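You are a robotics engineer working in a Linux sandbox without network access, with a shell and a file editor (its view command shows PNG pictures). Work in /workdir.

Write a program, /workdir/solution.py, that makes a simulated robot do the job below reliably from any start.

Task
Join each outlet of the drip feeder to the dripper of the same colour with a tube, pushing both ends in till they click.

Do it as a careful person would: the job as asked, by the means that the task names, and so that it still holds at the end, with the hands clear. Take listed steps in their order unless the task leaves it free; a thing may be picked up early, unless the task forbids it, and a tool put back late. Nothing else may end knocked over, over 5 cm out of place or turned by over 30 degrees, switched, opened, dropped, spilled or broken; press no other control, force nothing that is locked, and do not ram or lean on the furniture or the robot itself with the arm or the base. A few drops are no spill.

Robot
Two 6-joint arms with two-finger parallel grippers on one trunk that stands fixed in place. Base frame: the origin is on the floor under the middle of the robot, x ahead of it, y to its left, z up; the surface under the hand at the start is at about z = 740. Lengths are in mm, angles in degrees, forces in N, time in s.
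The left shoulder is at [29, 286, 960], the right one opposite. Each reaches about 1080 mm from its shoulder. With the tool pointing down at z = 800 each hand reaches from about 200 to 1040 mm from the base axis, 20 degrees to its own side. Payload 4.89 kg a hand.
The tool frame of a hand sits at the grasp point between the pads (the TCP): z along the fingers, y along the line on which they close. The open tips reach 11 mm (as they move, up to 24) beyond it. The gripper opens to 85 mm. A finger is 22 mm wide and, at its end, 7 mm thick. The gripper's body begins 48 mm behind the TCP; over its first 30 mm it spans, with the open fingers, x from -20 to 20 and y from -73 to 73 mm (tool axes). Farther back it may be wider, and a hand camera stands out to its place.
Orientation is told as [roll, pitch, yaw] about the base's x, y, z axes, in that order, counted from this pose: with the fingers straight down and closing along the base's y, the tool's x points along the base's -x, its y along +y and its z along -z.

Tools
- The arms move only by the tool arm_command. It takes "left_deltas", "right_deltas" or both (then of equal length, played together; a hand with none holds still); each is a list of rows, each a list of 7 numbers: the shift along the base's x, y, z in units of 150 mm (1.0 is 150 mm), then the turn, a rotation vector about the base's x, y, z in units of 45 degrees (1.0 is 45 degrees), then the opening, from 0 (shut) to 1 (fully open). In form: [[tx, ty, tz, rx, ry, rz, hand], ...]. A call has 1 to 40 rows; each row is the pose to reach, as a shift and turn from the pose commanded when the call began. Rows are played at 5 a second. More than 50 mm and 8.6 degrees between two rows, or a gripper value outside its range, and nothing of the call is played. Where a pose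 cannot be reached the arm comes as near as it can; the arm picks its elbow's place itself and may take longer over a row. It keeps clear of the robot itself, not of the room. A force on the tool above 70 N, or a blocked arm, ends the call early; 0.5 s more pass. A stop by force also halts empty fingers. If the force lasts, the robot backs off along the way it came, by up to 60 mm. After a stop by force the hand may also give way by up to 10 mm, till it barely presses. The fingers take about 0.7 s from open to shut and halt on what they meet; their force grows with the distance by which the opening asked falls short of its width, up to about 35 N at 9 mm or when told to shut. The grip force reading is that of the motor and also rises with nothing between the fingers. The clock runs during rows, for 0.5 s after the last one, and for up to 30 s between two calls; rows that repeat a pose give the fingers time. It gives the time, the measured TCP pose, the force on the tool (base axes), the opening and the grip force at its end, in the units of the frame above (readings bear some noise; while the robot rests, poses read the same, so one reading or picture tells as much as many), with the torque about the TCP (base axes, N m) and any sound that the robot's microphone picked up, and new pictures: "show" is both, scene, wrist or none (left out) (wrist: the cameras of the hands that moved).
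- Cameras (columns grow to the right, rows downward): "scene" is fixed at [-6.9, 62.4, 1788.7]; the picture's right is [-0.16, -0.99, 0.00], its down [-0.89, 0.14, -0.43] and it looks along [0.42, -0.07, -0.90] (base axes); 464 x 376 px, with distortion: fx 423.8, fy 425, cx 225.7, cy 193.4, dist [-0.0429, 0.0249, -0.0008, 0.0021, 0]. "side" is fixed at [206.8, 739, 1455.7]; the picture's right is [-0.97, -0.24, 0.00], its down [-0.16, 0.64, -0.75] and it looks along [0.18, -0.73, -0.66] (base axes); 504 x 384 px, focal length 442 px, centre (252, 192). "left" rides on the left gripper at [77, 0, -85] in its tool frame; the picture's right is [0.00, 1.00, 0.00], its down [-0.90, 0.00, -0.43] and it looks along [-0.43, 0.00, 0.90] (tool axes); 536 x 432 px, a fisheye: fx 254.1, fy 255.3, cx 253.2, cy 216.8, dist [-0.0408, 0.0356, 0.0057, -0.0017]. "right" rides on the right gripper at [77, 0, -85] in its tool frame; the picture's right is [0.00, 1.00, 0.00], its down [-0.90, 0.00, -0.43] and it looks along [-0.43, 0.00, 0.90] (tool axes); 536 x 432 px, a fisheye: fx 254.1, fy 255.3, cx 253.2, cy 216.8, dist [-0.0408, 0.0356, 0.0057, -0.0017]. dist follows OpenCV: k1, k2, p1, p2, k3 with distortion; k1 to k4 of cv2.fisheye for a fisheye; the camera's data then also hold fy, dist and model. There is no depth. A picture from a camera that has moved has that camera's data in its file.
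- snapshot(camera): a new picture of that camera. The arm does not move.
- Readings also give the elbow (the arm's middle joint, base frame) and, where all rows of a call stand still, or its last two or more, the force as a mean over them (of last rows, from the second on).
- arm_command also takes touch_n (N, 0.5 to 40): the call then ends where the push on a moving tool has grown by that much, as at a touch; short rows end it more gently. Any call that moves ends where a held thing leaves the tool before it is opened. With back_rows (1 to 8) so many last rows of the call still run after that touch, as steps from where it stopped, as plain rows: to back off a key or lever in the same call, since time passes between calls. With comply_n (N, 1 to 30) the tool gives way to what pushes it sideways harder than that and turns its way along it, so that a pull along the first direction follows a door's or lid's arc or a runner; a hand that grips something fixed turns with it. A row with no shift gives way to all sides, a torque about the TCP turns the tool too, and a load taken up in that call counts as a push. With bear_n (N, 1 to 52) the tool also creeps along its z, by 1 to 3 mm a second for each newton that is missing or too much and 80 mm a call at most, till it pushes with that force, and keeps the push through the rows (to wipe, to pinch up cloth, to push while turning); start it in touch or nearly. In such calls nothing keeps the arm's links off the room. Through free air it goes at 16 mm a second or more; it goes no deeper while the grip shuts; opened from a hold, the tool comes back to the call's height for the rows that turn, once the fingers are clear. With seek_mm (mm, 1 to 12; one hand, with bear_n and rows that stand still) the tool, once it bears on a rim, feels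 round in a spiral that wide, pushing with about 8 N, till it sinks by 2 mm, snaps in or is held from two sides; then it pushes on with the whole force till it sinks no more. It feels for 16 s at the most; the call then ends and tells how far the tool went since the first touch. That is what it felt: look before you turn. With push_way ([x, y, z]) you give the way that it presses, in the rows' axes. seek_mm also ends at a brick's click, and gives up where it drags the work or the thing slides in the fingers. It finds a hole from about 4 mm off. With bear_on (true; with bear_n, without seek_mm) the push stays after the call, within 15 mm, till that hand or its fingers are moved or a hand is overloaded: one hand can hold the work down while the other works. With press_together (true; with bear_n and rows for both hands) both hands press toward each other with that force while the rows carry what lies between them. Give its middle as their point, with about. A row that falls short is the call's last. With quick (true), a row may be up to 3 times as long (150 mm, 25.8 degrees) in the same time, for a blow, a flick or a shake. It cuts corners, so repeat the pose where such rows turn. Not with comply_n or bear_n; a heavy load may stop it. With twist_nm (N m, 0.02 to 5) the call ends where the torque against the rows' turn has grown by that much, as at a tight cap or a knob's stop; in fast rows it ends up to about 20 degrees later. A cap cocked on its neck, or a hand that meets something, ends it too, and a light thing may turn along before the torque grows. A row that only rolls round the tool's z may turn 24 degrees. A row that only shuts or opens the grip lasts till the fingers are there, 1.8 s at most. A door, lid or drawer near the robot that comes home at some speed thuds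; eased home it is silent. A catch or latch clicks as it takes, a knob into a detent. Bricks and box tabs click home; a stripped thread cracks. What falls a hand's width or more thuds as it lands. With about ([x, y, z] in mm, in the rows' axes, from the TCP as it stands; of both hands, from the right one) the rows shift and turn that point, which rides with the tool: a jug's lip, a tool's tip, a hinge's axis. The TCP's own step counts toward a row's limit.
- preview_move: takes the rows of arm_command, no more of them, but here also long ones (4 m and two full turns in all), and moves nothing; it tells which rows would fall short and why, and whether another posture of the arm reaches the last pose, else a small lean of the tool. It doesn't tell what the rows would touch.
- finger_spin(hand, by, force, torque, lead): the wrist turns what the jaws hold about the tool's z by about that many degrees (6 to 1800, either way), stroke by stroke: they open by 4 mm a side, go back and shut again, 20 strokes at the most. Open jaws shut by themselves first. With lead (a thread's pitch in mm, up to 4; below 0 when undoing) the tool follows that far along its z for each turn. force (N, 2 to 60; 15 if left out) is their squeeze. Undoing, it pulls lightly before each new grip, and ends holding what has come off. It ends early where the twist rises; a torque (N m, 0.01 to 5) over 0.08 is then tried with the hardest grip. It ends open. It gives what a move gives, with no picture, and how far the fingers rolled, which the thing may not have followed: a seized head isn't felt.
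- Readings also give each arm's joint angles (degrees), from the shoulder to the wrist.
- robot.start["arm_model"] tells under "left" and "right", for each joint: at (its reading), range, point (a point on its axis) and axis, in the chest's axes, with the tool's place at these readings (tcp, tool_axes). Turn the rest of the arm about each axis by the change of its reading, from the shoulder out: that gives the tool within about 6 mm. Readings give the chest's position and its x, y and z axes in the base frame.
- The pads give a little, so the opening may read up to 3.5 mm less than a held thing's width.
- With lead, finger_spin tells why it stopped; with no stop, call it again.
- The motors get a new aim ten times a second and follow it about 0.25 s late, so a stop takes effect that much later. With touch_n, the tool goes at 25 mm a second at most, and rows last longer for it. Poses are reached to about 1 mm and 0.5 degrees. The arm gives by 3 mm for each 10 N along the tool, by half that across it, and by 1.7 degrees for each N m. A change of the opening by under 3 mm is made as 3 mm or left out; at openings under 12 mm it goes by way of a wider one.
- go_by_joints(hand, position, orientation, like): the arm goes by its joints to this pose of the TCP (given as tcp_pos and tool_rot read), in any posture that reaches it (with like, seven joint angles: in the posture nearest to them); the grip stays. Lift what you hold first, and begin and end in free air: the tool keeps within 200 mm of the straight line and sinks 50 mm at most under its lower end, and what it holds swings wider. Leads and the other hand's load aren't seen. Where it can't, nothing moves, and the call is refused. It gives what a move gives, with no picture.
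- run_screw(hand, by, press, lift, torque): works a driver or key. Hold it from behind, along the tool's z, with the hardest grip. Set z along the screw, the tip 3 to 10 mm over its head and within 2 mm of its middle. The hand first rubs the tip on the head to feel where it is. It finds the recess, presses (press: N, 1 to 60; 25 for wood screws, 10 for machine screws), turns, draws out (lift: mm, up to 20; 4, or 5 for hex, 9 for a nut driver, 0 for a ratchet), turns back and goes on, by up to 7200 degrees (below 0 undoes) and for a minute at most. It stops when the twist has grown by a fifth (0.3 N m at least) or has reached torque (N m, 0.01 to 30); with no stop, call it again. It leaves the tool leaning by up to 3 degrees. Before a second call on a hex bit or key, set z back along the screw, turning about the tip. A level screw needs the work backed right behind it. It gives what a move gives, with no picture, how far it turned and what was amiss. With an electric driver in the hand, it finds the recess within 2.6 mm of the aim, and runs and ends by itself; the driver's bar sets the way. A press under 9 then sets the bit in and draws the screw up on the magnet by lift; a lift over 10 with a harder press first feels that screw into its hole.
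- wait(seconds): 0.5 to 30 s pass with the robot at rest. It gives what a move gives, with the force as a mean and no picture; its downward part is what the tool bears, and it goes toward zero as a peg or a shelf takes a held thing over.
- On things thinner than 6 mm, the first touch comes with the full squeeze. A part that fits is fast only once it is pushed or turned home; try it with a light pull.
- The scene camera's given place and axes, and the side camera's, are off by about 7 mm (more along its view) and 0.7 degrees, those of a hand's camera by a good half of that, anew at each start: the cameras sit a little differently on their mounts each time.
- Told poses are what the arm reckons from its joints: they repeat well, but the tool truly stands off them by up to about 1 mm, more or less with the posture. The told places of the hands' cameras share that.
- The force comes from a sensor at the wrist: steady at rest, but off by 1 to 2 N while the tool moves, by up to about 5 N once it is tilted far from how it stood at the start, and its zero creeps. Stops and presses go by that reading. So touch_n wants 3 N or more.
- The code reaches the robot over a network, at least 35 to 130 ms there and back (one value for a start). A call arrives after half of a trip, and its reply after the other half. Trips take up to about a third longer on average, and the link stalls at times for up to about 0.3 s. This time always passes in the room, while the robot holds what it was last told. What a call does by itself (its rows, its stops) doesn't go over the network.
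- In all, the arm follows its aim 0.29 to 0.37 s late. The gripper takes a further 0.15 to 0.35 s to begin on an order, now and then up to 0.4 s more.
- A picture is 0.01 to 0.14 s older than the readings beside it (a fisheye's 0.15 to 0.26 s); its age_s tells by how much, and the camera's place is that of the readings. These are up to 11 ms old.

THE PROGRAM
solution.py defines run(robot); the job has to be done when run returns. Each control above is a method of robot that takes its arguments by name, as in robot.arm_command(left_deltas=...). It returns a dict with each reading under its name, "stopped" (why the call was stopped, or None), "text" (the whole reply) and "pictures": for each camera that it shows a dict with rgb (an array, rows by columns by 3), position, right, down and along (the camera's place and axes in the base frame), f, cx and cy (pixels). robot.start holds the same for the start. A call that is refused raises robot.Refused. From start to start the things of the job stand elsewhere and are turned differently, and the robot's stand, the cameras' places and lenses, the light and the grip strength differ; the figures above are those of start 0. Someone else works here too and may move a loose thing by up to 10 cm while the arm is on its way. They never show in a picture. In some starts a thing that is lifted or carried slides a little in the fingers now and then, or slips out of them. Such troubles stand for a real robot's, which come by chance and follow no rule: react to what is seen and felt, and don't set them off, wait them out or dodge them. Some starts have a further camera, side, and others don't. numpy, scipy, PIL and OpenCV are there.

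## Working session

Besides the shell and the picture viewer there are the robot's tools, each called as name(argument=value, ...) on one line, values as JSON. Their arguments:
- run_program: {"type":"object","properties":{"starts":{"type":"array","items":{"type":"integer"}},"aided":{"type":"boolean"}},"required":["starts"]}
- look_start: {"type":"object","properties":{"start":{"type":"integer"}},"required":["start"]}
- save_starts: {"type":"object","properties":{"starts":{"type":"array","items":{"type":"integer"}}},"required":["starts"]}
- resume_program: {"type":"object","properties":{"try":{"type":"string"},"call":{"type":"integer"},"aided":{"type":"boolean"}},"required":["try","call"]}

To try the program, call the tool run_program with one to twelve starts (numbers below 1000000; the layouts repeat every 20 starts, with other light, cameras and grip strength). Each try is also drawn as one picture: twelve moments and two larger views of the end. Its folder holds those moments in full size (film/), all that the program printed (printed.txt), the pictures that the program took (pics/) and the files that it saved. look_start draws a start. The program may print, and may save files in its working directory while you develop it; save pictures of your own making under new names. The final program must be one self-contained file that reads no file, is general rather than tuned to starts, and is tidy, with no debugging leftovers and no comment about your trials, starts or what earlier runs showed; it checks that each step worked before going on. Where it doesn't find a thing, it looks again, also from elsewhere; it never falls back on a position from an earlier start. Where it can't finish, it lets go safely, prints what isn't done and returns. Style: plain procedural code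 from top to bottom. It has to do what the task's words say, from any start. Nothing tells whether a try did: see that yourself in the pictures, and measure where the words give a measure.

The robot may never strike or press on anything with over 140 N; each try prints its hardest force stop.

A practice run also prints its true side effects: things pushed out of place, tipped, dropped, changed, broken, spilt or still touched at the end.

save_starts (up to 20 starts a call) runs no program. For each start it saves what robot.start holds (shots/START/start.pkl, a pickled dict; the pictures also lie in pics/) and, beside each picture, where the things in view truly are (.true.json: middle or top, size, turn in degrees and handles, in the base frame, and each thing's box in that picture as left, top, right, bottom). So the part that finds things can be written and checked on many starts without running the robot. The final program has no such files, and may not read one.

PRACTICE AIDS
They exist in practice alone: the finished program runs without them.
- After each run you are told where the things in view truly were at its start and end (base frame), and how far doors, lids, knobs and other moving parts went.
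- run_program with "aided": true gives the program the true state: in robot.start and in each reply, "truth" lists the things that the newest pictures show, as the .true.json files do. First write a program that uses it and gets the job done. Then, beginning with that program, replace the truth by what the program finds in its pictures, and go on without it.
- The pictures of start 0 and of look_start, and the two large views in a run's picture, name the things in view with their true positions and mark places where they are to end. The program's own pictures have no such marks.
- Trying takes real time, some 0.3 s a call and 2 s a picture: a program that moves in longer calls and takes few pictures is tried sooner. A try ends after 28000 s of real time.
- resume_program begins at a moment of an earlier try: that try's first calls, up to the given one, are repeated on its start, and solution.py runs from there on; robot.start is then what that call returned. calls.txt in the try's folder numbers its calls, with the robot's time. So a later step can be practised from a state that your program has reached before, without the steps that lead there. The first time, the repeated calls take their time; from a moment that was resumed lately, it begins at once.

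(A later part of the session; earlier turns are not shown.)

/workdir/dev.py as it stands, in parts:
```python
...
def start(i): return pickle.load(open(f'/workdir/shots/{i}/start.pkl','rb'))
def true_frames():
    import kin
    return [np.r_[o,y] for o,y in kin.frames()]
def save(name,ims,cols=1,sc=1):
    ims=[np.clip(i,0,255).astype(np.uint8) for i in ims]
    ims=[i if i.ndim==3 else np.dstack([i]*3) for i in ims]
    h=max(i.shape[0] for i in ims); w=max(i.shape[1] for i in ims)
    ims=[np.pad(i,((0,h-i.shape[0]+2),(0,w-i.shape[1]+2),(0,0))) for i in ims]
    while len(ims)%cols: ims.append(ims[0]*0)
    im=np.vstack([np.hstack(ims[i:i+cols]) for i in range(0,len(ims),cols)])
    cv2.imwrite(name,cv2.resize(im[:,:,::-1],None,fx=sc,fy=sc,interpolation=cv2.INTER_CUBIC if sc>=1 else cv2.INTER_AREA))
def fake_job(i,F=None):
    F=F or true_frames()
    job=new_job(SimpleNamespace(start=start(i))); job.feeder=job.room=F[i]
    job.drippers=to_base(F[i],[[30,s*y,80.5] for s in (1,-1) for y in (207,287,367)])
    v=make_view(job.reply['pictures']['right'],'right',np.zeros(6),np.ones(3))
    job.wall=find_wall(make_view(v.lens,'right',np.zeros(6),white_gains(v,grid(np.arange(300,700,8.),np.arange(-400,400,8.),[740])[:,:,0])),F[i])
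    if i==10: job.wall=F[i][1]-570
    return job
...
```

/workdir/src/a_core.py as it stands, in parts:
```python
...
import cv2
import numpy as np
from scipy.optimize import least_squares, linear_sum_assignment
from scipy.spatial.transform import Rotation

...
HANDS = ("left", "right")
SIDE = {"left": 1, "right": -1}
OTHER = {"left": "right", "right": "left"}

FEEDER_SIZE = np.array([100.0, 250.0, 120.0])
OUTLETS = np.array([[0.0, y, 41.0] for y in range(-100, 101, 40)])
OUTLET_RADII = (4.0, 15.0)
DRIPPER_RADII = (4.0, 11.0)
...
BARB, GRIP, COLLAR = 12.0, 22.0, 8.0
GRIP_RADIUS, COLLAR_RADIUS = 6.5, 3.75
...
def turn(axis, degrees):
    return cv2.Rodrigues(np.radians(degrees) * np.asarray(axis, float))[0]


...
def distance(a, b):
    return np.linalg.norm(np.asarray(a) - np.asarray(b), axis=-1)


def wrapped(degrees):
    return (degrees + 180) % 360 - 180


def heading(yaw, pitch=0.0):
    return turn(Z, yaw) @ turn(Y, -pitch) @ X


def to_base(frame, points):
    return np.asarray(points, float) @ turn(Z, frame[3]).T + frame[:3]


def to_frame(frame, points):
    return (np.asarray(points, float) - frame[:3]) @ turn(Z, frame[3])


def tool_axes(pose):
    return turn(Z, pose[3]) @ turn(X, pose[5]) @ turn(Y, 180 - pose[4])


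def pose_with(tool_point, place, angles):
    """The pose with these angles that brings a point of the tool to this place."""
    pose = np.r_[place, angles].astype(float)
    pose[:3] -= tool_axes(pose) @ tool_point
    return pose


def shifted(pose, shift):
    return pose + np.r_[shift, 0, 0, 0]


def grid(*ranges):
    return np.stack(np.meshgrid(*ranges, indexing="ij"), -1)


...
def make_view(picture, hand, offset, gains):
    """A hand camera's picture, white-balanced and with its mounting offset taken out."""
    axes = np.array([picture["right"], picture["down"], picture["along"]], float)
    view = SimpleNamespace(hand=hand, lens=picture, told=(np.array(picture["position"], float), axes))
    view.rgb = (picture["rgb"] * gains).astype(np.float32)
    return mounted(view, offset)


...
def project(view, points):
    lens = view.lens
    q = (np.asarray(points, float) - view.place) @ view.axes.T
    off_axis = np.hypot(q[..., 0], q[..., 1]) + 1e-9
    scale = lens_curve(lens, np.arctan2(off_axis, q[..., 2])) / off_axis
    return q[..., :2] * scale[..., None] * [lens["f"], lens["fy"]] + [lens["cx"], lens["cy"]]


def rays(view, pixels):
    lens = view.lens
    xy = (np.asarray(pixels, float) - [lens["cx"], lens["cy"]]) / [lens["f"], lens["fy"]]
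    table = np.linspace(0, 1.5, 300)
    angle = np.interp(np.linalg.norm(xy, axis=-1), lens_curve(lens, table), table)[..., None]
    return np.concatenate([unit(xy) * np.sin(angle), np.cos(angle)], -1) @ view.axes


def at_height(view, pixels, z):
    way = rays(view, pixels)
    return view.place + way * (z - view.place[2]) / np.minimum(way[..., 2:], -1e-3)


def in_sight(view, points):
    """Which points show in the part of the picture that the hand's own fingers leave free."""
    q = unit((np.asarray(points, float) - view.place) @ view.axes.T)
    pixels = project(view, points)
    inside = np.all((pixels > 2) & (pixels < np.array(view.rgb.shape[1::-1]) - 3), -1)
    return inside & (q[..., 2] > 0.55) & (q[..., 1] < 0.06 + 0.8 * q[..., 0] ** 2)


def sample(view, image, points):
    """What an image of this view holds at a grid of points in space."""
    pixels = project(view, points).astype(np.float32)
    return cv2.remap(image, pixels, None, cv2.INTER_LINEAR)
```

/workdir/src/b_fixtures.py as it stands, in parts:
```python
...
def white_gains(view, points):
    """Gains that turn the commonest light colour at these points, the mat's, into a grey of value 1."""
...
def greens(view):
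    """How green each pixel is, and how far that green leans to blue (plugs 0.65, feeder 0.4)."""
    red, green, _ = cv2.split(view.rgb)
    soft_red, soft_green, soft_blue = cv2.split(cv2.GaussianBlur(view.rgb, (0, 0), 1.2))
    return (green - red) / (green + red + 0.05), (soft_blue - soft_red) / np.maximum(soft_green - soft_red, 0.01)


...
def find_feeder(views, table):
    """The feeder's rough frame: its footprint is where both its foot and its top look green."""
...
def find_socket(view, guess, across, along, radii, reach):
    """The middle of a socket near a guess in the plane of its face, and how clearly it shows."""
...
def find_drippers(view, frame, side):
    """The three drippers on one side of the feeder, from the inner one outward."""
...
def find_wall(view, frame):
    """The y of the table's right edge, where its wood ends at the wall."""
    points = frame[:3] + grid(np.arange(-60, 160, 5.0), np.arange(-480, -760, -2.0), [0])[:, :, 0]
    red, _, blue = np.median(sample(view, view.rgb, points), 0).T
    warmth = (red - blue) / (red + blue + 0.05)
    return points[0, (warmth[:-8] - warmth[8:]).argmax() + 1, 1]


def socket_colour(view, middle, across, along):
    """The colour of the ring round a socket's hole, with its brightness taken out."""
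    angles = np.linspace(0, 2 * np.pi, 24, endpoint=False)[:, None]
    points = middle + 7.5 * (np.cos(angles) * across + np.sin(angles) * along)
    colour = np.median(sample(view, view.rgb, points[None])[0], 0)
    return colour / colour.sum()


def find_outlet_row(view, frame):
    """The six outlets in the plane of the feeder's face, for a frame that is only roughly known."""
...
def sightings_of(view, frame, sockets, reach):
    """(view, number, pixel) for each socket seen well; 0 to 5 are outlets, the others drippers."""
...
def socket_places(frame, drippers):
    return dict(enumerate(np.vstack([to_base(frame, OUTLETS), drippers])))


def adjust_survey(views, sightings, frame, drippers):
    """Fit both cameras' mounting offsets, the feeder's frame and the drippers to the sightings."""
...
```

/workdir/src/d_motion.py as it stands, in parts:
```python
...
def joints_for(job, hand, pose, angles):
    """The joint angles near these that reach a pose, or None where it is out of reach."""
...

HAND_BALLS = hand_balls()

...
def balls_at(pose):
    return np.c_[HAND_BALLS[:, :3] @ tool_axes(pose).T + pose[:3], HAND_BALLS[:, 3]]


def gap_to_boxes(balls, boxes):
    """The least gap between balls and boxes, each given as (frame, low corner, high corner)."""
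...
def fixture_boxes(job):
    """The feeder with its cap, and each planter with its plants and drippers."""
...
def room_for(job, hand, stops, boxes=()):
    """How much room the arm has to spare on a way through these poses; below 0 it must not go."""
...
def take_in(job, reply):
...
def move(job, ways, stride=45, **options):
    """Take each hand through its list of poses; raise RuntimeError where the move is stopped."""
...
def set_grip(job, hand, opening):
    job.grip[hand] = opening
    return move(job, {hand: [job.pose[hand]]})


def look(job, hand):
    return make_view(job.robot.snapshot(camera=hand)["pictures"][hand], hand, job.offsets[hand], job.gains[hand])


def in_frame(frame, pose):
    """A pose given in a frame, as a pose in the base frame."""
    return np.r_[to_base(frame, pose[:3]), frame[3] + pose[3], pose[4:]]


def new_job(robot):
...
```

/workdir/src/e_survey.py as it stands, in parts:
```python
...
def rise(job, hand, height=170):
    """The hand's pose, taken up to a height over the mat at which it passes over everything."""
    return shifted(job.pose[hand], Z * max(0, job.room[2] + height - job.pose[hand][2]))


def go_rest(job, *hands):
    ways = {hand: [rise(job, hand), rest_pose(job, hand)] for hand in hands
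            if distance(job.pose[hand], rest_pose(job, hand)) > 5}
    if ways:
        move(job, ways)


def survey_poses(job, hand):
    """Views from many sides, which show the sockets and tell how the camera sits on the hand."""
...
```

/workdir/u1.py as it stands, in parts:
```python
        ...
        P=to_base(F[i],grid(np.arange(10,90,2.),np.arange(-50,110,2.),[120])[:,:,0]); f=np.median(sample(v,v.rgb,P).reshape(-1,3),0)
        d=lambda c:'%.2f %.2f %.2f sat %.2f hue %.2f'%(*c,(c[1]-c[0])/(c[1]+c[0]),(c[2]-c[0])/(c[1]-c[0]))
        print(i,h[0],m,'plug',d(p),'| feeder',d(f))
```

```bash
cd /workdir && cat > src/c_tubes.py <<'EOF'
# ---------------------------------------------------------------- seeing plugs and tubes
# A plug is (x, y, z, yaw, pitch): the middle of its shoulder and the way its barb points.

def plug_point(plug, along):
    return plug[:3] + along * heading(*plug[3:])


def plug_share(view):
    """How much of each pixel a plug fills, from 0 to about 1."""
    amount, blueness = greens(view)
    tint = np.clip(2.2 - np.abs(blueness - 0.68) / 0.1, 0, 1)
    return np.clip(2 * amount / (1 + np.abs(amount)) / 0.48, 0, 1.2) * tint * (view.rgb[..., 1] > 0.2)


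def silhouette(eye, ways, plug, blur):
    """How much a plug's grip and collar cover of these rays from an eye."""
    axis, to_plug = heading(*plug[3:]), plug[:3] - eye
    cosine, normal = ways @ axis, np.cross(ways, axis)
    sine = np.linalg.norm(normal, axis=1) + 1e-6
    aside = np.abs(normal @ to_plug) / sine
    along = (cosine * (ways @ to_plug) - axis @ to_plug) / sine
    depth = -np.inf
    for radius, back in ((GRIP_RADIUS, GRIP), (COLLAR_RADIUS, GRIP + COLLAR)):
        bulge = np.sqrt(np.maximum(radius ** 2 - aside ** 2, 0)) * np.abs(cosine)
        depth = np.maximum(depth, np.minimum(radius - aside, bulge + np.minimum(-along, along + back * sine)))
    return 0.5 + 0.5 * np.tanh(depth / blur)


def fit_plug(views, guess, leeway):
    """Fit a plug to its green outline in these views; gives the plug and how much of it matches."""
    seen = []
    for view in views:
        middle = plug_point(guess, -14)
        pixel_size = distance(middle, view.place) / view.lens["f"]
        ticks = np.arange(-int(26 / pixel_size), int(26 / pixel_size) + 1)
        pixels = (grid(ticks, ticks).reshape(-1, 2) + project(view, middle)).round().astype(int)
        pixels = pixels[np.all((pixels >= 0) & (pixels < view.rgb.shape[1::-1]), 1)]
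        pixels = pixels[silhouette(view.place, rays(view, pixels), guess, 4.0) > 0.02]
        share = plug_share(view)[pixels[:, 1], pixels[:, 0]]
        if (share > 0.5).sum() < 10:
            return guess, 0.0
        share = np.clip((share / np.median(share[share > 0.5]) - 0.15) / 0.7, 0, 1)
        lit = (view.rgb[pixels[:, 1], pixels[:, 0], 1] > 0.3) | (share > 0.5)
        seen.append((view.place, rays(view, pixels), share, np.where(lit, 1, 0.3), pixel_size))

    def errors(plug, softness):
        misses = [(silhouette(eye, ways, plug, softness * size) - share) * weight for eye, ways, share, weight, size in seen]
        return np.concatenate(misses + [(plug - guess) / leeway])

    plug = guess
    for softness in (3.0, 0.8):
        plug = least_squares(errors, plug, args=(softness,), x_scale=[1, 1, 1, 4, 4], max_nfev=15).x
    matches = []
    for eye, ways, share, _, size in seen:
        cover = silhouette(eye, ways, plug, 0.8 * size)
        matches.append(np.minimum(cover, share).sum() / np.maximum(cover, share).sum())
    return plug, min(matches)


def mat_maps(views, points, seated):
    """Plug green and tube black at a grid of points, each taken from the nearest view that shows it."""
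    green, black = np.zeros((2, *points.shape[:2]), np.float32)
    nearest = np.full(points.shape[:2], np.inf)
    for view in views:
        share = plug_share(view)
        for plug in seated:
            ends = project(view, [plug_point(plug, 0), plug_point(plug, -GRIP - COLLAR)]).astype(int).tolist()
            cv2.line(share, *ends, 0, int(21 * view.lens["f"] / distance(plug[:3], view.place)) + 1)
        reach = np.where(in_sight(view, points), distance(points, view.place), np.inf)
        better = reach < nearest
        nearest[better] = reach[better]
        light = sample(view, view.rgb.max(-1), points)
        around = cv2.morphologyEx(light, cv2.MORPH_CLOSE, np.ones((11, 11), np.uint8))
        green[better] = sample(view, share, points)[better]
        black[better] = ((around - light) / (around + 0.05))[better]
    return np.minimum(green, 1), black


def spot_plugs(green, black, points):
    """The plugs in maps of the mat, found by laying a plug's shape on them at every yaw."""
    spacing = distance(points[0, 0], points[0, 1])
    ticks = np.arange(-int(44 / spacing), int(44 / spacing) + 1) * spacing
    yaws, fits, tails = np.arange(0, 360, 10), [], []
    for yaw in yaws:
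        along, aside = np.moveaxis(grid(ticks, ticks) @ turn(Z, yaw)[:2, :2] - [GRIP / 2, 0], -1, 0)
        outside = np.minimum(*(np.maximum(np.abs(aside) - radius, np.maximum(along, -along - back))
                               for radius, back in ((GRIP_RADIUS, GRIP), (COLLAR_RADIUS, GRIP + COLLAR))))
        body = np.clip(0.5 - outside / spacing, 0, 1)
        fits.append(cv2.filter2D(green, -1, (body - 0.6 * (1 - body) * (outside < 5)) / body.sum()))
        line = (np.abs(aside) < 3) * np.sign(-along) * (np.abs(np.abs(along + GRIP / 2) - 35) < 8)
        tails.append(cv2.filter2D(black, -1, line / np.abs(line).sum()))
    fits = np.array(fits)
    scores = fits + 0.3 * np.array(tails)
    which, best = scores.argmax(0), scores.max(0)
    plugs = []
    while best.max() > 0.36:
        row, column = np.unravel_index(best.argmax(), best.shape)
        yaw = yaws[which[row, column]]
        plugs.append(np.r_[points[row, column] + GRIP / 2 * heading(yaw), wrapped(yaw), 0])
        offset = (points - plug_point(plugs[-1], -14)) @ turn(Z, yaw)
        best[(np.abs(offset[..., 0]) < 21) & (np.abs(offset[..., 1]) < 11)] = 0
    return plugs


TUBE_LENGTH = (400, 480)


def follow_tube(black, points, plug, others):
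    """Follow the tube from a plug's tail; for each other plug, how well a whole tube leads there."""
    spacing, stride = distance(points[0, 0], points[0, 1]), 6.0
    bends = np.radians(np.arange(-24, 25, 6))
    tails = np.array([plug_point(other, -GRIP - COLLAR)[:2] for other in others])
    noses = np.radians([other[3] for other in others])
    places, yaws = plug_point(plug, -GRIP - COLLAR)[None, :2], np.radians([plug[3] + 180])
    totals, fits = np.zeros(1), np.zeros(len(others))
    for count in range(1, int(TUBE_LENGTH[1] / stride)):
        yaws = (yaws[:, None] + bends).ravel()
        places = np.repeat(places, len(bends), 0) + stride * np.c_[np.cos(yaws), np.sin(yaws)]
        cells = ((places - points[0, 0, :2]) / spacing)[None, :, ::-1].astype(np.float32)
        darkness = np.minimum(cv2.remap(black, cells, None, cv2.INTER_LINEAR)[0] / 0.6, 1)
        totals = (totals[:, None] - 3 * bends ** 2).ravel() + darkness
        order = np.argsort(-totals)
        kinds = np.c_[places // 3, np.degrees(yaws) % 360 // 12][order] @ [1e6, 1e3, 1]
        keep = order[np.sort(np.unique(kinds, return_index=True)[1])[:150]]
        places, yaws, totals = places[keep], yaws[keep], totals[keep]
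        if count * stride > TUBE_LENGTH[0]:
            arrived = (distance(places[:, None], tails) < 7) & (np.cos(yaws[:, None] - noses) > 0.7)
            fits = np.maximum(fits, (arrived * totals[:, None]).max(0) / count)
    return fits


EOF
cat > u9.py <<'EOF'
from dev import *
import time
F=true_frames(); ims=[]
for i in (1,2,4,15,17,11):
    s=start(i); vs=[]
    for h in HANDS:
        v=make_view(s['pictures'][h],h,np.zeros(6),np.ones(3))
        g=white_gains(v,grid(np.arange(300,700,8.),np.arange(-400,400,8.),[740])[:,:,0])
        vs.append(make_view(s['pictures'][h],h,np.zeros(6),g))
    t=time.time()
    P=F[i][:3]+grid(np.arange(-300,140,1.5),np.arange(-540,540,1.5),[6.5])[:,:,0]
    g,b=mat_maps(vs,P,[]); t1=time.time()-t
    pl=spot_plugs(g,b,P); t2=time.time()-t
    M=np.array([follow_tube(b,P,p,pl) for p in pl]); t3=time.time()-t
    print(i,len(pl),[(k,int(m.argmax()),round(float(m.max()),2)) for k,m in enumerate(M)],'%.2f %.2f %.2f'%(t1,t2,t3))
    im=np.dstack([255-b*300-g*255,255-b*300,255-b*300-g*200]).clip(0,255).astype(np.uint8).copy()
    c=lambda p:tuple(int(a) for a in ((p[:2]-P[0,0,:2])/1.5)[::-1])
    for k,p in enumerate(pl): cv2.arrowedLine(im,c(plug_point(p,-30)),c(plug_point(p,12)),(255,0,0),1); cv2.putText(im,str(k),c(plug_point(p,16)),0,.4,(0,0,255))
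    ims.append(im)
save('v/a.png',ims,2,1.1)
EOF
python3 u9.py
```

```text
1 12 [(0, 1, 0.95), (1, 0, 0.95), (2, 3, 0.95), (3, 2, 0.96), (4, 7, 0.89), (5, 6, 0.9), (6, 5, 0.89), (7, 4, 0.88), (8, 10, 0.82), (9, 11, 0.8), (10, 8, 0.82), (11, 9, 0.8)] 0.39 6.76 7.43
2 12 [(0, 4, 0.85), (1, 2, 0.86), (2, 1, 0.87), (3, 5, 0.94), (4, 0, 0.85), (5, 3, 0.94), (6, 7, 0.95), (7, 6, 0.94), (8, 9, 0.77), (9, 8, 0.77), (10, 11, 0.78), (11, 10, 0.78)] 0.34 6.27 6.95
4 12 [(0, 2, 0.92), (1, 4, 0.93), (2, 0, 0.92), (3, 5, 0.85), (4, 1, 0.93), (5, 3, 0.85), (6, 7, 0.86), (7, 6, 0.86), (8, 9, 0.76), (9, 8, 0.76), (10, 11, 0.74), (11, 10, 0.74)] 0.34 6.41 7.11
15 12 [(0, 2, 0.96), (1, 3, 0.96), (2, 0, 0.96), (3, 1, 0.96), (4, 5, 0.94), (5, 4, 0.94), (6, 7, 0.93), (7, 6, 0.93), (8, 9, 0.89), (9, 8, 0.9), (10, 11, 0.89), (11, 10, 0.89)] 0.35 6.68 7.32
17 12 [(0, 1, 0.81), (1, 0, 0.8), (2, 3, 0.91), (3, 2, 0.91), (4, 5, 0.82), (5, 4, 0.81), (6, 4, 0.73), (7, 8, 0.87), (8, 7, 0.88), (9, 4, 0.62), (10, 11, 0.85), (11, 10, 0.86)] 0.34 6.19 6.77
11 12 [(0, 0, 0.0), (1, 4, 0.91), (2, 3, 0.93), (3, 2, 0.93), (4, 1, 0.91), (5, 8, 0.87), (6, 7, 0.87), (7, 6, 0.88), (8, 5, 0.87), (9, 0, 0.0), (10, 0, 0.75), (11, 0, 0.0)] 0.32 7.32 7.96
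```

View /workdir/v/a.png

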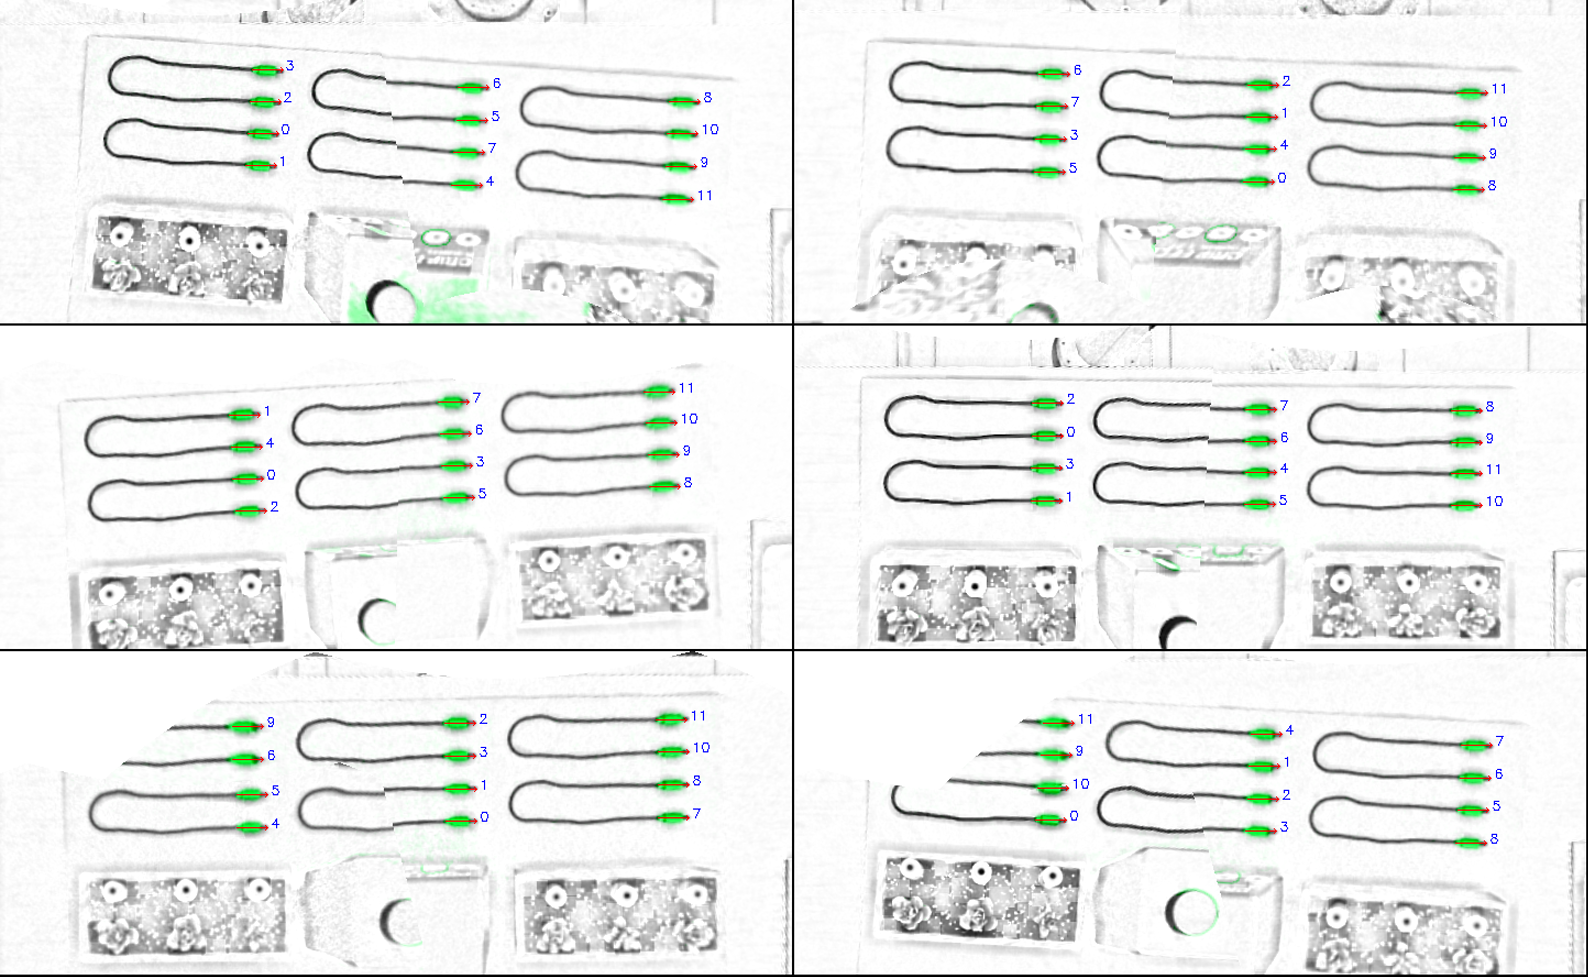

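```bash
cd /workdir && python3 - <<'EOF'
s=open('src/c_tubes.py').read()
old=s[s.index('def spot_plugs'):s.index('TUBE_LENGTH =')]
new='''def spot_plugs(green, black, points):
    """The plugs in maps of the mat, found by laying a plug's shape on them at every yaw."""
    spacing = distance(points[0, 0], points[0, 1])
    half, yaws = int(44 / spacing), np.arange(-180, 180, 7.5)
    ticks = np.arange(-half, half + 1) * spacing
    along, aside = np.moveaxis([grid(ticks, ticks).reshape(-1, 2) @ turn(Z, yaw)[:2, :2] for yaw in yaws], -1, 0)
    outside = np.minimum(np.maximum(np.abs(aside) - GRIP_RADIUS, np.abs(along) - GRIP / 2),
                         np.maximum(np.abs(aside) - COLLAR_RADIUS, np.abs(along + GRIP / 2) - COLLAR))
    body = np.clip(0.5 - outside / spacing, 0, 1)
    shapes = (body - 0.6 * (1 - body) * (outside < 5)) / body.sum(1, keepdims=True)
    tails = (np.abs(aside) < 3) * np.sign(-along) * (np.abs(np.abs(along) - 35) < 8)
    likely = cv2.blur(green, (5, 5)) > 0.5
    near_green, near_black = (sliding_window_view(np.pad(image, half), (len(ticks),) * 2)[likely].reshape(-1, len(ticks) ** 2)
                              for image in (green, black))
    scores = near_green @ shapes.T + 0.3 * near_black @ (tails / np.abs(tails).sum(1, keepdims=True)).T
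    places, plugs = points[likely], []
    while scores.max(initial=0) > 0.36:
        place, which = np.unravel_index(scores.argmax(), scores.shape)
        plugs.append(np.r_[places[place] + GRIP / 2 * heading(yaws[which]), yaws[which], 0])
        offset = (places - plug_point(plugs[-1], -14)) @ turn(Z, yaws[which])
        scores[(np.abs(offset[:, 0]) < 21) & (np.abs(offset[:, 1]) < 11)] = 0
    return plugs


'''
open('src/c_tubes.py','w').write(s.replace(old,new))
s=open('src/a_core.py').read()
s=s.replace("import numpy as np\n","import numpy as np\nfrom numpy.lib.stride_tricks import sliding_window_view\n")
open('src/a_core.py','w').write(s)
EOF
python3 u9.py | cut -c1-300
cat >> src/e_survey.py <<'EOF'
def spot_feeder(job, table):
    """Find the feeder roughly from where the hands are, else from other places over the table."""
    for x, y in ((None, None), (480, 170), (600, 140), (380, 200)):
        if x is not None:
            move(job, {hand: [np.array([x, SIDE[hand] * y - 70, table + 380, 0, 0, 0])] for hand in HANDS})
        frame = find_feeder([look(job, hand) for hand in HANDS], table)
        if frame is not None:
            return frame
    raise RuntimeError("the feeder was not found")


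def spot_drippers(job, hand):
    """Find the three drippers on a hand's side from above; gives them and the view."""
    for shift in ([0, 0, 0], [-40, -SIDE[hand] * 40, 40], [40, -SIDE[hand] * 30, 80]):
        move(job, {hand: [shifted(survey_poses(job, hand)[0], shift)]})
        view = look(job, hand)
        drippers = find_drippers(view, job.feeder, SIDE[hand])
        if drippers is not None:
            return drippers, view
    raise RuntimeError(f"the {hand} drippers were not found")


def survey(job):
    """Find the feeder, the drippers, the wall, the cameras' offsets and which colours go together."""
    for hand in HANDS:
        view = make_view(job.robot.start["pictures"][hand], hand, np.zeros(6), 1)
        job.gains[hand] = white_gains(view, grid(np.arange(300, 700, 8.0), np.arange(-400, 400, 8.0), [TABLE])[:, :, 0])
    job.feeder = job.room = spot_feeder(job, TABLE)
    go_rest(job, *HANDS)
    rough, views, sightings, fronts, tops = {}, [], [], [], {}
    for hand in HANDS:
        rough[hand], tops[hand] = spot_drippers(job, hand)
    job.drippers = np.vstack([rough[hand] for hand in HANDS])
    job.wall = find_wall(tops["right"], job.feeder)
    for first, hand in zip((6, 9), HANDS):
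        views.append(tops[hand])
        sightings += sightings_of(tops[hand], job.feeder, dict(enumerate(rough[hand], first)), 5)
        for number, pose in enumerate(survey_poses(job, hand)[1:]):
            if room_for(job, hand, [pose]) > 0:
                move(job, {hand: [pose]})
                views.append(look(job, hand))
                if number == 1:
                    fronts.append(views[-1])
                    row = find_outlet_row(views[-1], job.feeder)
                    sightings += sightings_of(views[-1], job.feeder, dict(enumerate(row)), 11)
        go_rest(job, hand)
    for reach in (12, 4, None):
        job.offsets, job.feeder, job.drippers, miss = adjust_survey(views, sightings, job.feeder, job.drippers)
        note("survey", len(sightings), "miss %.2f" % miss, job.feeder, job.offsets)
        if reach:
            places = socket_places(job.feeder, job.drippers)
            sightings = [one for view in views for one in sightings_of(view, job.feeder, places, reach)]
    if len(sightings) < 30 or miss > 0.8 or not fronts:
        raise RuntimeError("the pictures of the sockets do not agree")
    job.room = job.feeder.copy()
    across = heading(job.feeder[3] + 90)
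    outlets = np.mean([[socket_colour(view, place, across, Z) for place in to_base(job.feeder, OUTLETS)] for view in fronts], 0)
    drippers = np.array([socket_colour(tops[HANDS[k // 3]], place, X, Y) for k, place in enumerate(job.drippers)])
    job.outlet_for = linear_sum_assignment(distance(drippers[:, None], outlets) ** 2)[1]
    note("drippers", to_frame(job.feeder, job.drippers).round(1).tolist(), job.outlet_for, "wall", job.wall - job.feeder[1])


EOF
sed -i 's/^FEEDER_SIZE = /TABLE = 745.0\nFEEDER_SIZE = /' src/a_core.py
cat > src/f_job.py <<'EOF'
# ---------------------------------------------------------------- which plugs belong together

def same_plug(a, b):
    return distance(a[:3], b[:3]) < 8 and abs(wrapped(a[3] - b[3])) < 25


def look_over(job):
    """Sort the loose plugs into those of unused tubes (job.tubes) and those left over."""
    go_rest(job, *HANDS)
    views = [look(job, hand) for hand in HANDS]
    points = job.room[:3] + grid(np.arange(-300, 140, 1.5), np.arange(-540, 540, 1.5), [GRIP_RADIUS])[:, :, 0]
    green, black = mat_maps(views, points, job.seated)
    plugs = job.loose = spot_plugs(green, black, points)
    fits = np.array([follow_tube(black, points, plug, plugs) for plug in plugs]).reshape(len(plugs), len(plugs))
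    fits = (fits + fits.T) / 2
    for a, b in job.tubes:
        fits += np.outer([same_plug(a, plug) for plug in plugs], [same_plug(b, plug) for plug in plugs])
    np.fill_diagonal(fits, 0)
    job.tubes, left = [], set(range(len(plugs)))
    said = []
    while fits.max(initial=0) > 0.75:
        pair = np.unravel_index(fits.argmax(), fits.shape)
        said.append(round(fits.max(), 2))
        job.tubes.append([plugs[k] for k in pair])
        fits[list(pair)] = fits[:, list(pair)] = 0
        left -= set(pair)
    show_map(job, green, black, points, [plugs[k] for k in left])
    note("over", len(plugs), "plugs", said, "left", [local(job, plugs[k]) for k in left])
    return [plugs[k] for k in left]


# ---------------------------------------------------------------- picking up a plug

FINGER_HEEL = np.array([11.0, 0, 24])


def shoulder_in_hand(lean):
    """Where a plug's shoulder sits in the tool when it is taken off the mat with this lean."""
    return FINGER_HEEL + heading(180, lean) * (22 * np.cos(np.radians(lean)) + 2) + heading(180, lean - 90) * 5.7


def plug_box(plug, back):
    if abs(plug[4]) > 60:
        return np.r_[plug[:3], 0], np.array([-7, -7, 0]), np.array([7, 7, back])
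    return plug[:4], np.array([-back, -6.5, -6.5]), np.array([0, 6.5, 6.5])


def plug_boxes(job, but=None):
    others = [plug for plug in job.loose if but is None or distance(plug[:3], but[:3]) > 10]
    return [plug_box(plug, 60) for plug in job.seated] + [plug_box(plug, GRIP) for plug in others]


def grasp_pose(job, plug, lean, roll, yaw):
    pose = pose_with(shoulder_in_hand(lean), plug[:3], [yaw + wrapped(plug[3] - yaw), lean + plug[4], roll])
    return shifted(pose, Z * max(0, job.room[2] + 0.8 - balls_at(pose)[:-30, 2].min()))


def plan_grasp(job, hands, plug, leans):
    """The first hand, lean, roll and yaw with which there is room to take a plug."""
    boxes = plug_boxes(job, plug)
    for roll in (0, 5, -5, 10, -10):
        for lean in leans:
            if gap_to_boxes(balls_at(grasp_pose(job, plug, lean, roll, 0)), fixture_boxes(job) + boxes) < 3:
                continue
            for hand in hands:
                for yaw in sorted((plug[3] - 360, plug[3], plug[3] + 360), key=abs)[:2]:
                    pose = grasp_pose(job, plug, lean, roll, yaw)
                    if room_for(job, hand, [rise(job, hand), shifted(pose, 140 * Z), pose], boxes) > 2:
                        return hand, lean, roll, yaw
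    return None


def nudge(job, hand, shift, stride=5.0, **options):
    """Shift the pose that the hand aims at, whether or not it is free to follow."""
    count = int(np.linalg.norm(shift) / stride) + 1
    rows = [[float(value) for value in (*shift * k / count / 150, 0, 0, 0, job.grip[hand])] for k in range(1, count + 1)]
    return take_in(job, job.robot.arm_command(**{hand + "_deltas": rows}, **options))


def spot_near(job, view, guess):
    points = plug_point(guess, -GRIP / 2) + grid(*[np.arange(-60, 60.0, 1.5)] * 2, [0])[:, :, 0]
    plugs = spot_plugs(*mat_maps([view], points, job.seated), points)
    return min(plugs, key=lambda plug: distance(plug[:3], guess[:3]), default=None)


def pick(job, hands, plug, leans):
    """Take a plug by its grip; gives the hand, with the plug's place in it in job.held."""
    plan = plan_grasp(job, hands, plug, leans)
    note("pick", local(job, plug), plan)
    if plan is None:
        raise RuntimeError("there is no room to take a plug")
    hand, lean, roll, yaw = plan
    job.grip[hand] = OPEN
    hover = shifted(grasp_pose(job, plug, lean, roll, yaw), 75 * Z)
    asides = [shifted(hover, heading(yaw + 90) * aside + 25 * Z) for aside in (65, -65)]
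    aside = max(asides, key=lambda pose: room_for(job, hand, [shifted(pose, 40 * Z), pose, hover], plug_boxes(job)))
    move(job, {hand: [rise(job, hand), shifted(aside, 40 * Z), aside]})
    views = [look(job, hand)]
    move(job, {hand: [hover]})
    views.append(look(job, hand))
    plug, match = fit_plug(views, plug, [6, 6, 6, 15, 15])
    plug, match = fit_plug(views, plug, [6, 6, 6, 15, 15])
    note("  fit", local(job, plug), "match %.2f" % match, truth_near(job, plug))
    if match < 0.7:
        raise RuntimeError("a plug was not where it had been seen")
    flat = abs(plug[4]) < 5 and abs(plug_point(plug, -GRIP / 2)[2] - job.room[2] - GRIP_RADIUS) < 2.5
    if flat:
        plug[2], plug[4] = job.room[2] + GRIP_RADIUS, 0
        plug, match = fit_plug(views, plug, [6, 6, 0.01, 15, 0.01])
    pose = grasp_pose(job, plug, lean, roll, yaw)
    move(job, {hand: [shifted(pose, 40 * Z), shifted(pose, 12 * Z)]})
    if flat:
        before = job.reply[hand + "_force"][2]
        aim = pose[2] - 3.5
        nudge(job, hand, np.r_[pose[:2], aim] - job.pose[hand][:3], 8)
        note("  touch", (job.pose[hand] - pose).round(1), "F %.1f" % (job.reply[hand + "_force"][2] - before))
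        if job.reply[hand + "_force"][2] - before > 3:
            plug[2] += job.pose[hand][2] + 0.8 - pose[2]
        nudge(job, hand, Z * (job.pose[hand][2] + 0.8 - aim))
    else:
        move(job, {hand: [pose]}, 8)
    set_grip(job, hand, SHUT)
    shoulder = (plug[:3] - job.pose[hand][:3]) @ tool_axes(job.pose[hand])
    job.held = np.r_[shoulder * [1, 0, 1], 180, job.pose[hand][4] - plug[4]]
    note("  grip", job.reply[hand + "_width"], job.reply[hand + "_gripper_force"], "held", job.held.round(1), "y %.1f" % shoulder[1])
    if not holds_plug(job, hand):
        raise RuntimeError("the fingers missed a plug")
    move(job, {hand: [shifted(job.pose[hand], 50 * Z)]}, 25)
    see_held(job, hand, look(job, hand))
    return hand


def holds_plug(job, hand):
    return 10.5 < job.reply[hand + "_width"] < 15


def see_held(job, hand, view):
    """Where the plug shows between the fingers, in tool axes."""
    axes = tool_axes(job.pose[hand])
    own = SimpleNamespace(lens=view.lens, rgb=view.rgb, place=(view.place - job.pose[hand][:3]) @ axes, axes=view.axes @ axes)
    plug, match = fit_plug([own], job.held, [2, 2, 2, 3, 5])
    note("  seen held", (plug - job.held).round(1), "match %.2f" % match)
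    return plug, match


# ---------------------------------------------------------------- pushing a plug home

def tip_in_hand(job):
    return plug_point(job.held, BARB)


def push_home(job, hand, socket, way, angles):
    """Push the held plug into a socket till it clicks, feeling round for the hole if need be."""
    def depth():
        return (job.pose[hand][:3] + tool_axes(job.pose[hand]) @ tip_in_hand(job) - socket) @ way

    def load():
        return (before - job.reply[hand + "_force"]) @ way

    def where():
        off = job.pose[hand][:3] + tool_axes(job.pose[hand]) @ tip_in_hand(job) - socket
        force = job.reply[hand + "_force"] - before
        return "depth %.1f over %.1f side %.1f F %.1f %.1f %.1f" % (off @ way, off @ over, off @ aside, -force @ way, force @ over, force @ aside), job.reply.get("heard"), job.reply["stopped"]

    aside = heading(angles[0] + 90)
    over = np.cross(way, aside)
    start = pose_with(tip_in_hand(job), socket - 4 * way, angles)
    move(job, {hand: [start]}, 15)
    before = np.array(job.reply[hand + "_force"])
    for u, v in ((0, 0), (2.5, 0), (-2.5, 0), (0, 2.5), (0, -2.5), (5, 0), (-5, 0)):
        nudge(job, hand, start[:3] + u * over + v * aside - job.pose[hand][:3])
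        nudge(job, hand, 10 * way, 3)
        note("  probe", u, v, *where())
        if depth() > 3.3:
            break
        nudge(job, hand, -10 * way)
    else:
        return False
    pushed = 6
    for further in (7, 3, 3, 3):
        pushed += further
        reply = nudge(job, hand, further * way, 3)
        note("  push", pushed, *where())
        if reply.get("heard") or load() > 40:
            break
    nudge(job, hand, (depth() - 0.5 - pushed) * way)
    note("  eased", *where())
    return bool(reply.get("heard"))


def plug_into_dripper(job, hand, number):
    dripper, lean = job.drippers[number], job.held[4]
    boxes, yaw = plug_boxes(job, job.pose[hand]), job.pose[hand][3]
    plans = []
    for azimuth in range(-20, 101, 15):
        angles = [azimuth, lean - 90, 0]
        front = to_base(job.feeder, [-45, to_frame(job.feeder, dripper)[1], 0])
        for height in (135, 175):
            way = [pose_with(job.held[:3], job.pose[hand][:3] * [1, 1, 0] + (job.room[2] + height - 35) * Z, [yaw, lean - 25, 0]),
                   pose_with(job.held[:3], front + height * Z, [azimuth, lean - 75, 0]),
                   pose_with(tip_in_hand(job), dripper + 35 * Z, angles)]
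            end = pose_with(tip_in_hand(job), dripper - 10 * Z, angles)
            if gap_to_boxes(balls_at(end), fixture_boxes(job) + boxes) > 6:
                room = room_for(job, hand, way + [end], boxes)
                plans.append((min(room, 9) - abs(azimuth - yaw) / 100 - height / 100, room, way, angles))
                if room > 9:
                    break
    _, room, way, angles = max(plans, key=lambda plan: plan[0])
    note("dripper", number, angles, "room %.0f" % room, "height", round(way[1][2] - job.room[2]))
    move(job, {hand: way}, 35)
    view = look(job, hand)
    see_held(job, hand, view)
    seen, clarity = find_socket(view, dripper, X, Y, DRIPPER_RADII, 8)
    note("  socket", ((seen - dripper) @ turn(Z, angles[0])).round(1), "clarity %.2f" % clarity)
    if clarity > 0.04 and distance(seen, dripper) < 3:
        dripper = seen
    if not push_home(job, hand, dripper, -Z, angles):
        raise RuntimeError("a plug did not go into its dripper")
    job.seated.append(np.r_[dripper + 2 * Z, 0, -90])
    let_go(job, hand)


def let_go(job, hand):
    set_grip(job, hand, OPEN)
    move(job, {hand: [shifted(job.pose[hand], -70 * tool_axes(job.pose[hand])[:, 2])]}, 30)


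def hold_feeder(job, hand, y):
    """Press down on the feeder's top, as nearly in line with an outlet as there is room for."""
    s = SIDE[hand]
    for aside, x, tilt, roll in ((30, 75, -15, 15), (50, 70, -10, 25), (80, 65, 0, 30), (120, 55, 5, 35), (160, 50, 10, 40)):
        place = np.array([x, np.clip(y + s * aside, -35, 105), FEEDER_SIZE[2] + 15])
        pose = in_frame(job.feeder, pose_with(24 * Z, place, [0, tilt, -s * roll]))
        way = [shifted(pose, 70 * Z), shifted(pose, 8 * Z)]
        room = room_for(job, hand, way)
        if room > 0 and joints_for(job, hand, shifted(pose, -30 * Z), job.joints[hand]) is not None:
            break
    else:
        raise RuntimeError("there is no room to hold the feeder")
    job.grip[hand] = SHUT
    move(job, {hand: way})
    before = np.array(job.reply[hand + "_force"])
    axis = tool_axes(pose)[:, 2]
    nudge(job, hand, -18 * Z, 10)
    nudge(job, hand, -5 * Z + 4.5 * axis * -axis[2] - 4.5 * Z, 3)
    note("hold", place, tilt, roll, "room %.0f" % room, "F", (job.reply[hand + "_force"] - before).round(1), "z %.1f" % (job.pose[hand][2] - pose[2]))


def plug_into_outlet(job, hand, number):
    lean, holder = job.held[4], OTHER[hand]
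    y = OUTLETS[number][1]
    ahead = in_frame(job.feeder, pose_with(tip_in_hand(job), [-28, y, 120], [0, lean, 0]))
    hold_feeder(job, holder, y)
    way = [shifted(job.pose[hand], 40 * Z), ahead]
    room = room_for(job, hand, way, plug_boxes(job, job.pose[hand]))
    note("outlet", number, "room %.0f" % room)
    move(job, {hand: way}, 35)
    view = look(job, hand)
    see_held(job, hand, view)
    places = to_base(job.feeder, OUTLETS)
    sightings = sightings_of(view, job.feeder, {k: places[k] for k in range(6) if k not in job.used}, 12)
    note("  row", [(k, to_frame(job.feeder, at_height(view, pixel, places[k][2]) - places[k] + job.feeder[:3]).round(1)[:2].tolist()) for _, k, pixel in sightings])
    outlet, way = places[number], heading(job.feeder[3])
    angles = [job.feeder[3], lean, 0]
    move(job, {hand: [pose_with(tip_in_hand(job), outlet - 18 * way, angles)]}, 25)
    view = look(job, hand)
    see_held(job, hand, view)
    seen, clarity = find_socket(view, outlet, heading(job.feeder[3] + 90), Z, OUTLET_RADII, 8)
    note("  socket", ((seen - outlet) @ turn(Z, angles[0])).round(1), "clarity %.2f" % clarity)
    if clarity > 0.04 and distance(seen, outlet) < 3:
        outlet = seen
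    if not push_home(job, hand, outlet, way, angles):
        raise RuntimeError("a plug did not go into its outlet")
    job.seated.append(np.r_[outlet - 2 * way, job.feeder[3], 0])
    job.used.add(number)
    let_go(job, hand)
    nudge(job, holder, 60 * Z, 20)


# ---------------------------------------------------------------- the job

def join(job, number):
    hand = HANDS[number // 3]
    look_over(job)
    tubes = [(to_frame(job.room, (a[:3] + b[:3]) / 2), [a, b]) for a, b in job.tubes]
    tube = min(tubes, key=lambda tube: tube[0][1] - tube[0][0])[1]
    plug = min(tube, key=lambda plug: to_frame(job.room, plug[:3])[0])
    pick(job, [hand], plug, [32])
    plug_into_dripper(job, hand, number)
    checkpoint(job)
    finish(job, number)


def finish(job, number):
    hand = HANDS[number // 3]
    left = look_over(job)
    hand = pick(job, [hand, OTHER[hand]], left[0], [15, 25, 8])
    plug_into_outlet(job, hand, job.outlet_for[number])
    checkpoint(job)


EOF
cat > src/z_dev.py <<'EOF'
import pickle, time, traceback
np.set_printoptions(suppress=True, precision=1, linewidth=200)
DEV = SimpleNamespace(calls=0, job=None, maps=0)
def note(*a):
    print("%5.0f" % DEV.job.reply["t"], *[x.round(1) if isinstance(x, np.ndarray) else x for x in a])
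def local(job, plug):
    return np.r_[to_frame(job.room, plug[:3]), plug[3] - job.room[3], plug[4]].round(1).tolist()
def truth_near(job, plug):
    th = DEV.truth
    if not th: return ""
    th = th["things"] if isinstance(th, dict) else th
    c = [np.array(t["centre"]) - plug_point(plug, -9) for t in th if t["name"] == "tube end"]
    return "true-fit %s" % min(c, key=np.linalg.norm).round(1) if c else ""
def show_map(job, g, b, P, left):
    im = np.dstack([255-b*300-g*200, 255-b*300, 255-b*300-g*255]).clip(0, 255).astype(np.uint8).copy()
    c = lambda p: tuple(int(a) for a in ((p[:2]-P[0, 0, :2])/1.5)[::-1])
    for k, t in enumerate(job.tubes):
        for p in t: cv2.arrowedLine(im, c(plug_point(p, -30)), c(plug_point(p, 12)), (255, 0, 0), 1); cv2.putText(im, str(k), c(plug_point(p, 16)), 0, .4, (255, 0, 0))
    for p in left: cv2.arrowedLine(im, c(plug_point(p, -30)), c(plug_point(p, 12)), (0, 0, 255), 2)
    cv2.imwrite("map_%04d.png" % job.reply["t"], im)
class Counted:
    def __init__(s, robot): s.robot = robot; s.start = robot.start; s.Refused = robot.Refused
    def __getattr__(s, name):
        def call(**k):
            DEV.calls += 1
            r = getattr(s.robot, name)(**k)
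            if r.get("truth"): DEV.truth = r["truth"]
            return r
        return call
DEV.truth = None
def checkpoint(job):
    d = {k: v for k, v in vars(job).items() if k != "robot"}
    pickle.dump((DEV.calls, d), open("state_%03d.pkl" % DEV.calls, "wb"))
    note("checkpoint call", DEV.calls)
def restore(robot, path):
    DEV.calls, d = pickle.load(open(path, "rb"))
    job = DEV.job = SimpleNamespace(**d); job.robot = Counted(robot)
    return job
EOF
cat > main.py <<'EOF'
def run(robot):
    job = DEV.job = new_job(Counted(robot))
    job.seated, job.tubes, job.loose, job.used = [], [], [], set()
    try:
        survey(job)
        checkpoint(job)
        for number in (5,):
            join(job, number)
        look_over(job)
    except Exception:
        print(traceback.format_exc()[-900:])
EOF
cat > build.sh <<'EOF'
#!/bin/sh
cd /workdir && cat src/[a-z]_*.py main.py > solution.py && python3 -c "import ast;ast.parse(open('solution.py').read())" && wc -l solution.py
EOF
chmod +x build.sh; ./build.sh; python3 -m pyflakes solution.py 2>&1 | head
```

```text
1 12 [(0, 1, 0.95), (1, 0, 0.95), (2, 3, 0.95), (3, 2, 0.96), (4, 7, 0.89), (5, 6, 0.9), (6, 5, 0.9), (7, 4, 0.88), (8, 10, 0.82), (9, 11, 0.8), (10, 8, 0.82), (11, 9, 0.8)] 0.51 1.90 2.87
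2 12 [(0, 4, 0.85), (1, 2, 0.86), (2, 1, 0.87), (3, 5, 0.94), (4, 0, 0.85), (5, 3, 0.94), (6, 7, 0.95), (7, 6, 0.94), (8, 9, 0.77), (9, 8, 0.77), (10, 11, 0.78), (11, 10, 0.78)] 0.46 1.66 2.28
4 12 [(0, 1, 0.91), (1, 0, 0.93), (2, 4, 0.92), (3, 5, 0.85), (4, 2, 0.93), (5, 3, 0.85), (6, 7, 0.86), (7, 6, 0.86), (8, 9, 0.76), (9, 8, 0.76), (10, 11, 0.74), (11, 10, 0.74)] 0.34 0.92 1.58
15 12 [(0, 2, 0.96), (1, 3, 0.96), (2, 0, 0.96), (3, 1, 0.96), (4, 5, 0.94), (5, 4, 0.94), (6, 7, 0.93), (7, 6, 0.93), (8, 9, 0.89), (9, 8, 0.9), (10, 11, 0.89), (11, 10, 0.89)] 0.34 1.24 1.93
17 12 [(0, 1, 0.81), (1, 0, 0.8), (2, 3, 0.91), (3, 2, 0.91), (4, 5, 0.82), (5, 4, 0.81), (6, 4, 0.73), (7, 8, 0.87), (8, 7, 0.88), (9, 4, 0.62), (10, 11, 0.85), (11, 10, 0.86)] 0.35 1.44 2.12
11 12 [(0, 0, 0.0), (1, 4, 0.91), (2, 3, 0.93), (3, 2, 0.93), (4, 1, 0.91), (5, 8, 0.87), (6, 7, 0.87), (7, 6, 0.88), (8, 5, 0.87), (9, 0, 0.77), (10, 0, 0.0), (11, 0, 0.0)] 0.34 0.52 1.21
1052 solution.py
python3.13: No module named pyflakes
```

```bash
cd /workdir && sed -i 's/\[-30:\]/[BULK]/g; s/\[:-30, 2\]/[~BULK, 2]/' src/*.py && sed -i 's/^HAND_BALLS = hand_balls()/HAND_BALLS = hand_balls()\nBULK = HAND_BALLS[:, 3] > 0/' src/d_motion.py && ./build.sh && wc -l src/*
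```

```text
1053 solution.py
  139 src/a_core.py
  163 src/b_fixtures.py
  129 src/c_tubes.py
  175 src/d_motion.py
   97 src/e_survey.py
  301 src/f_job.py
   38 src/z_dev.py
 1042 total
```

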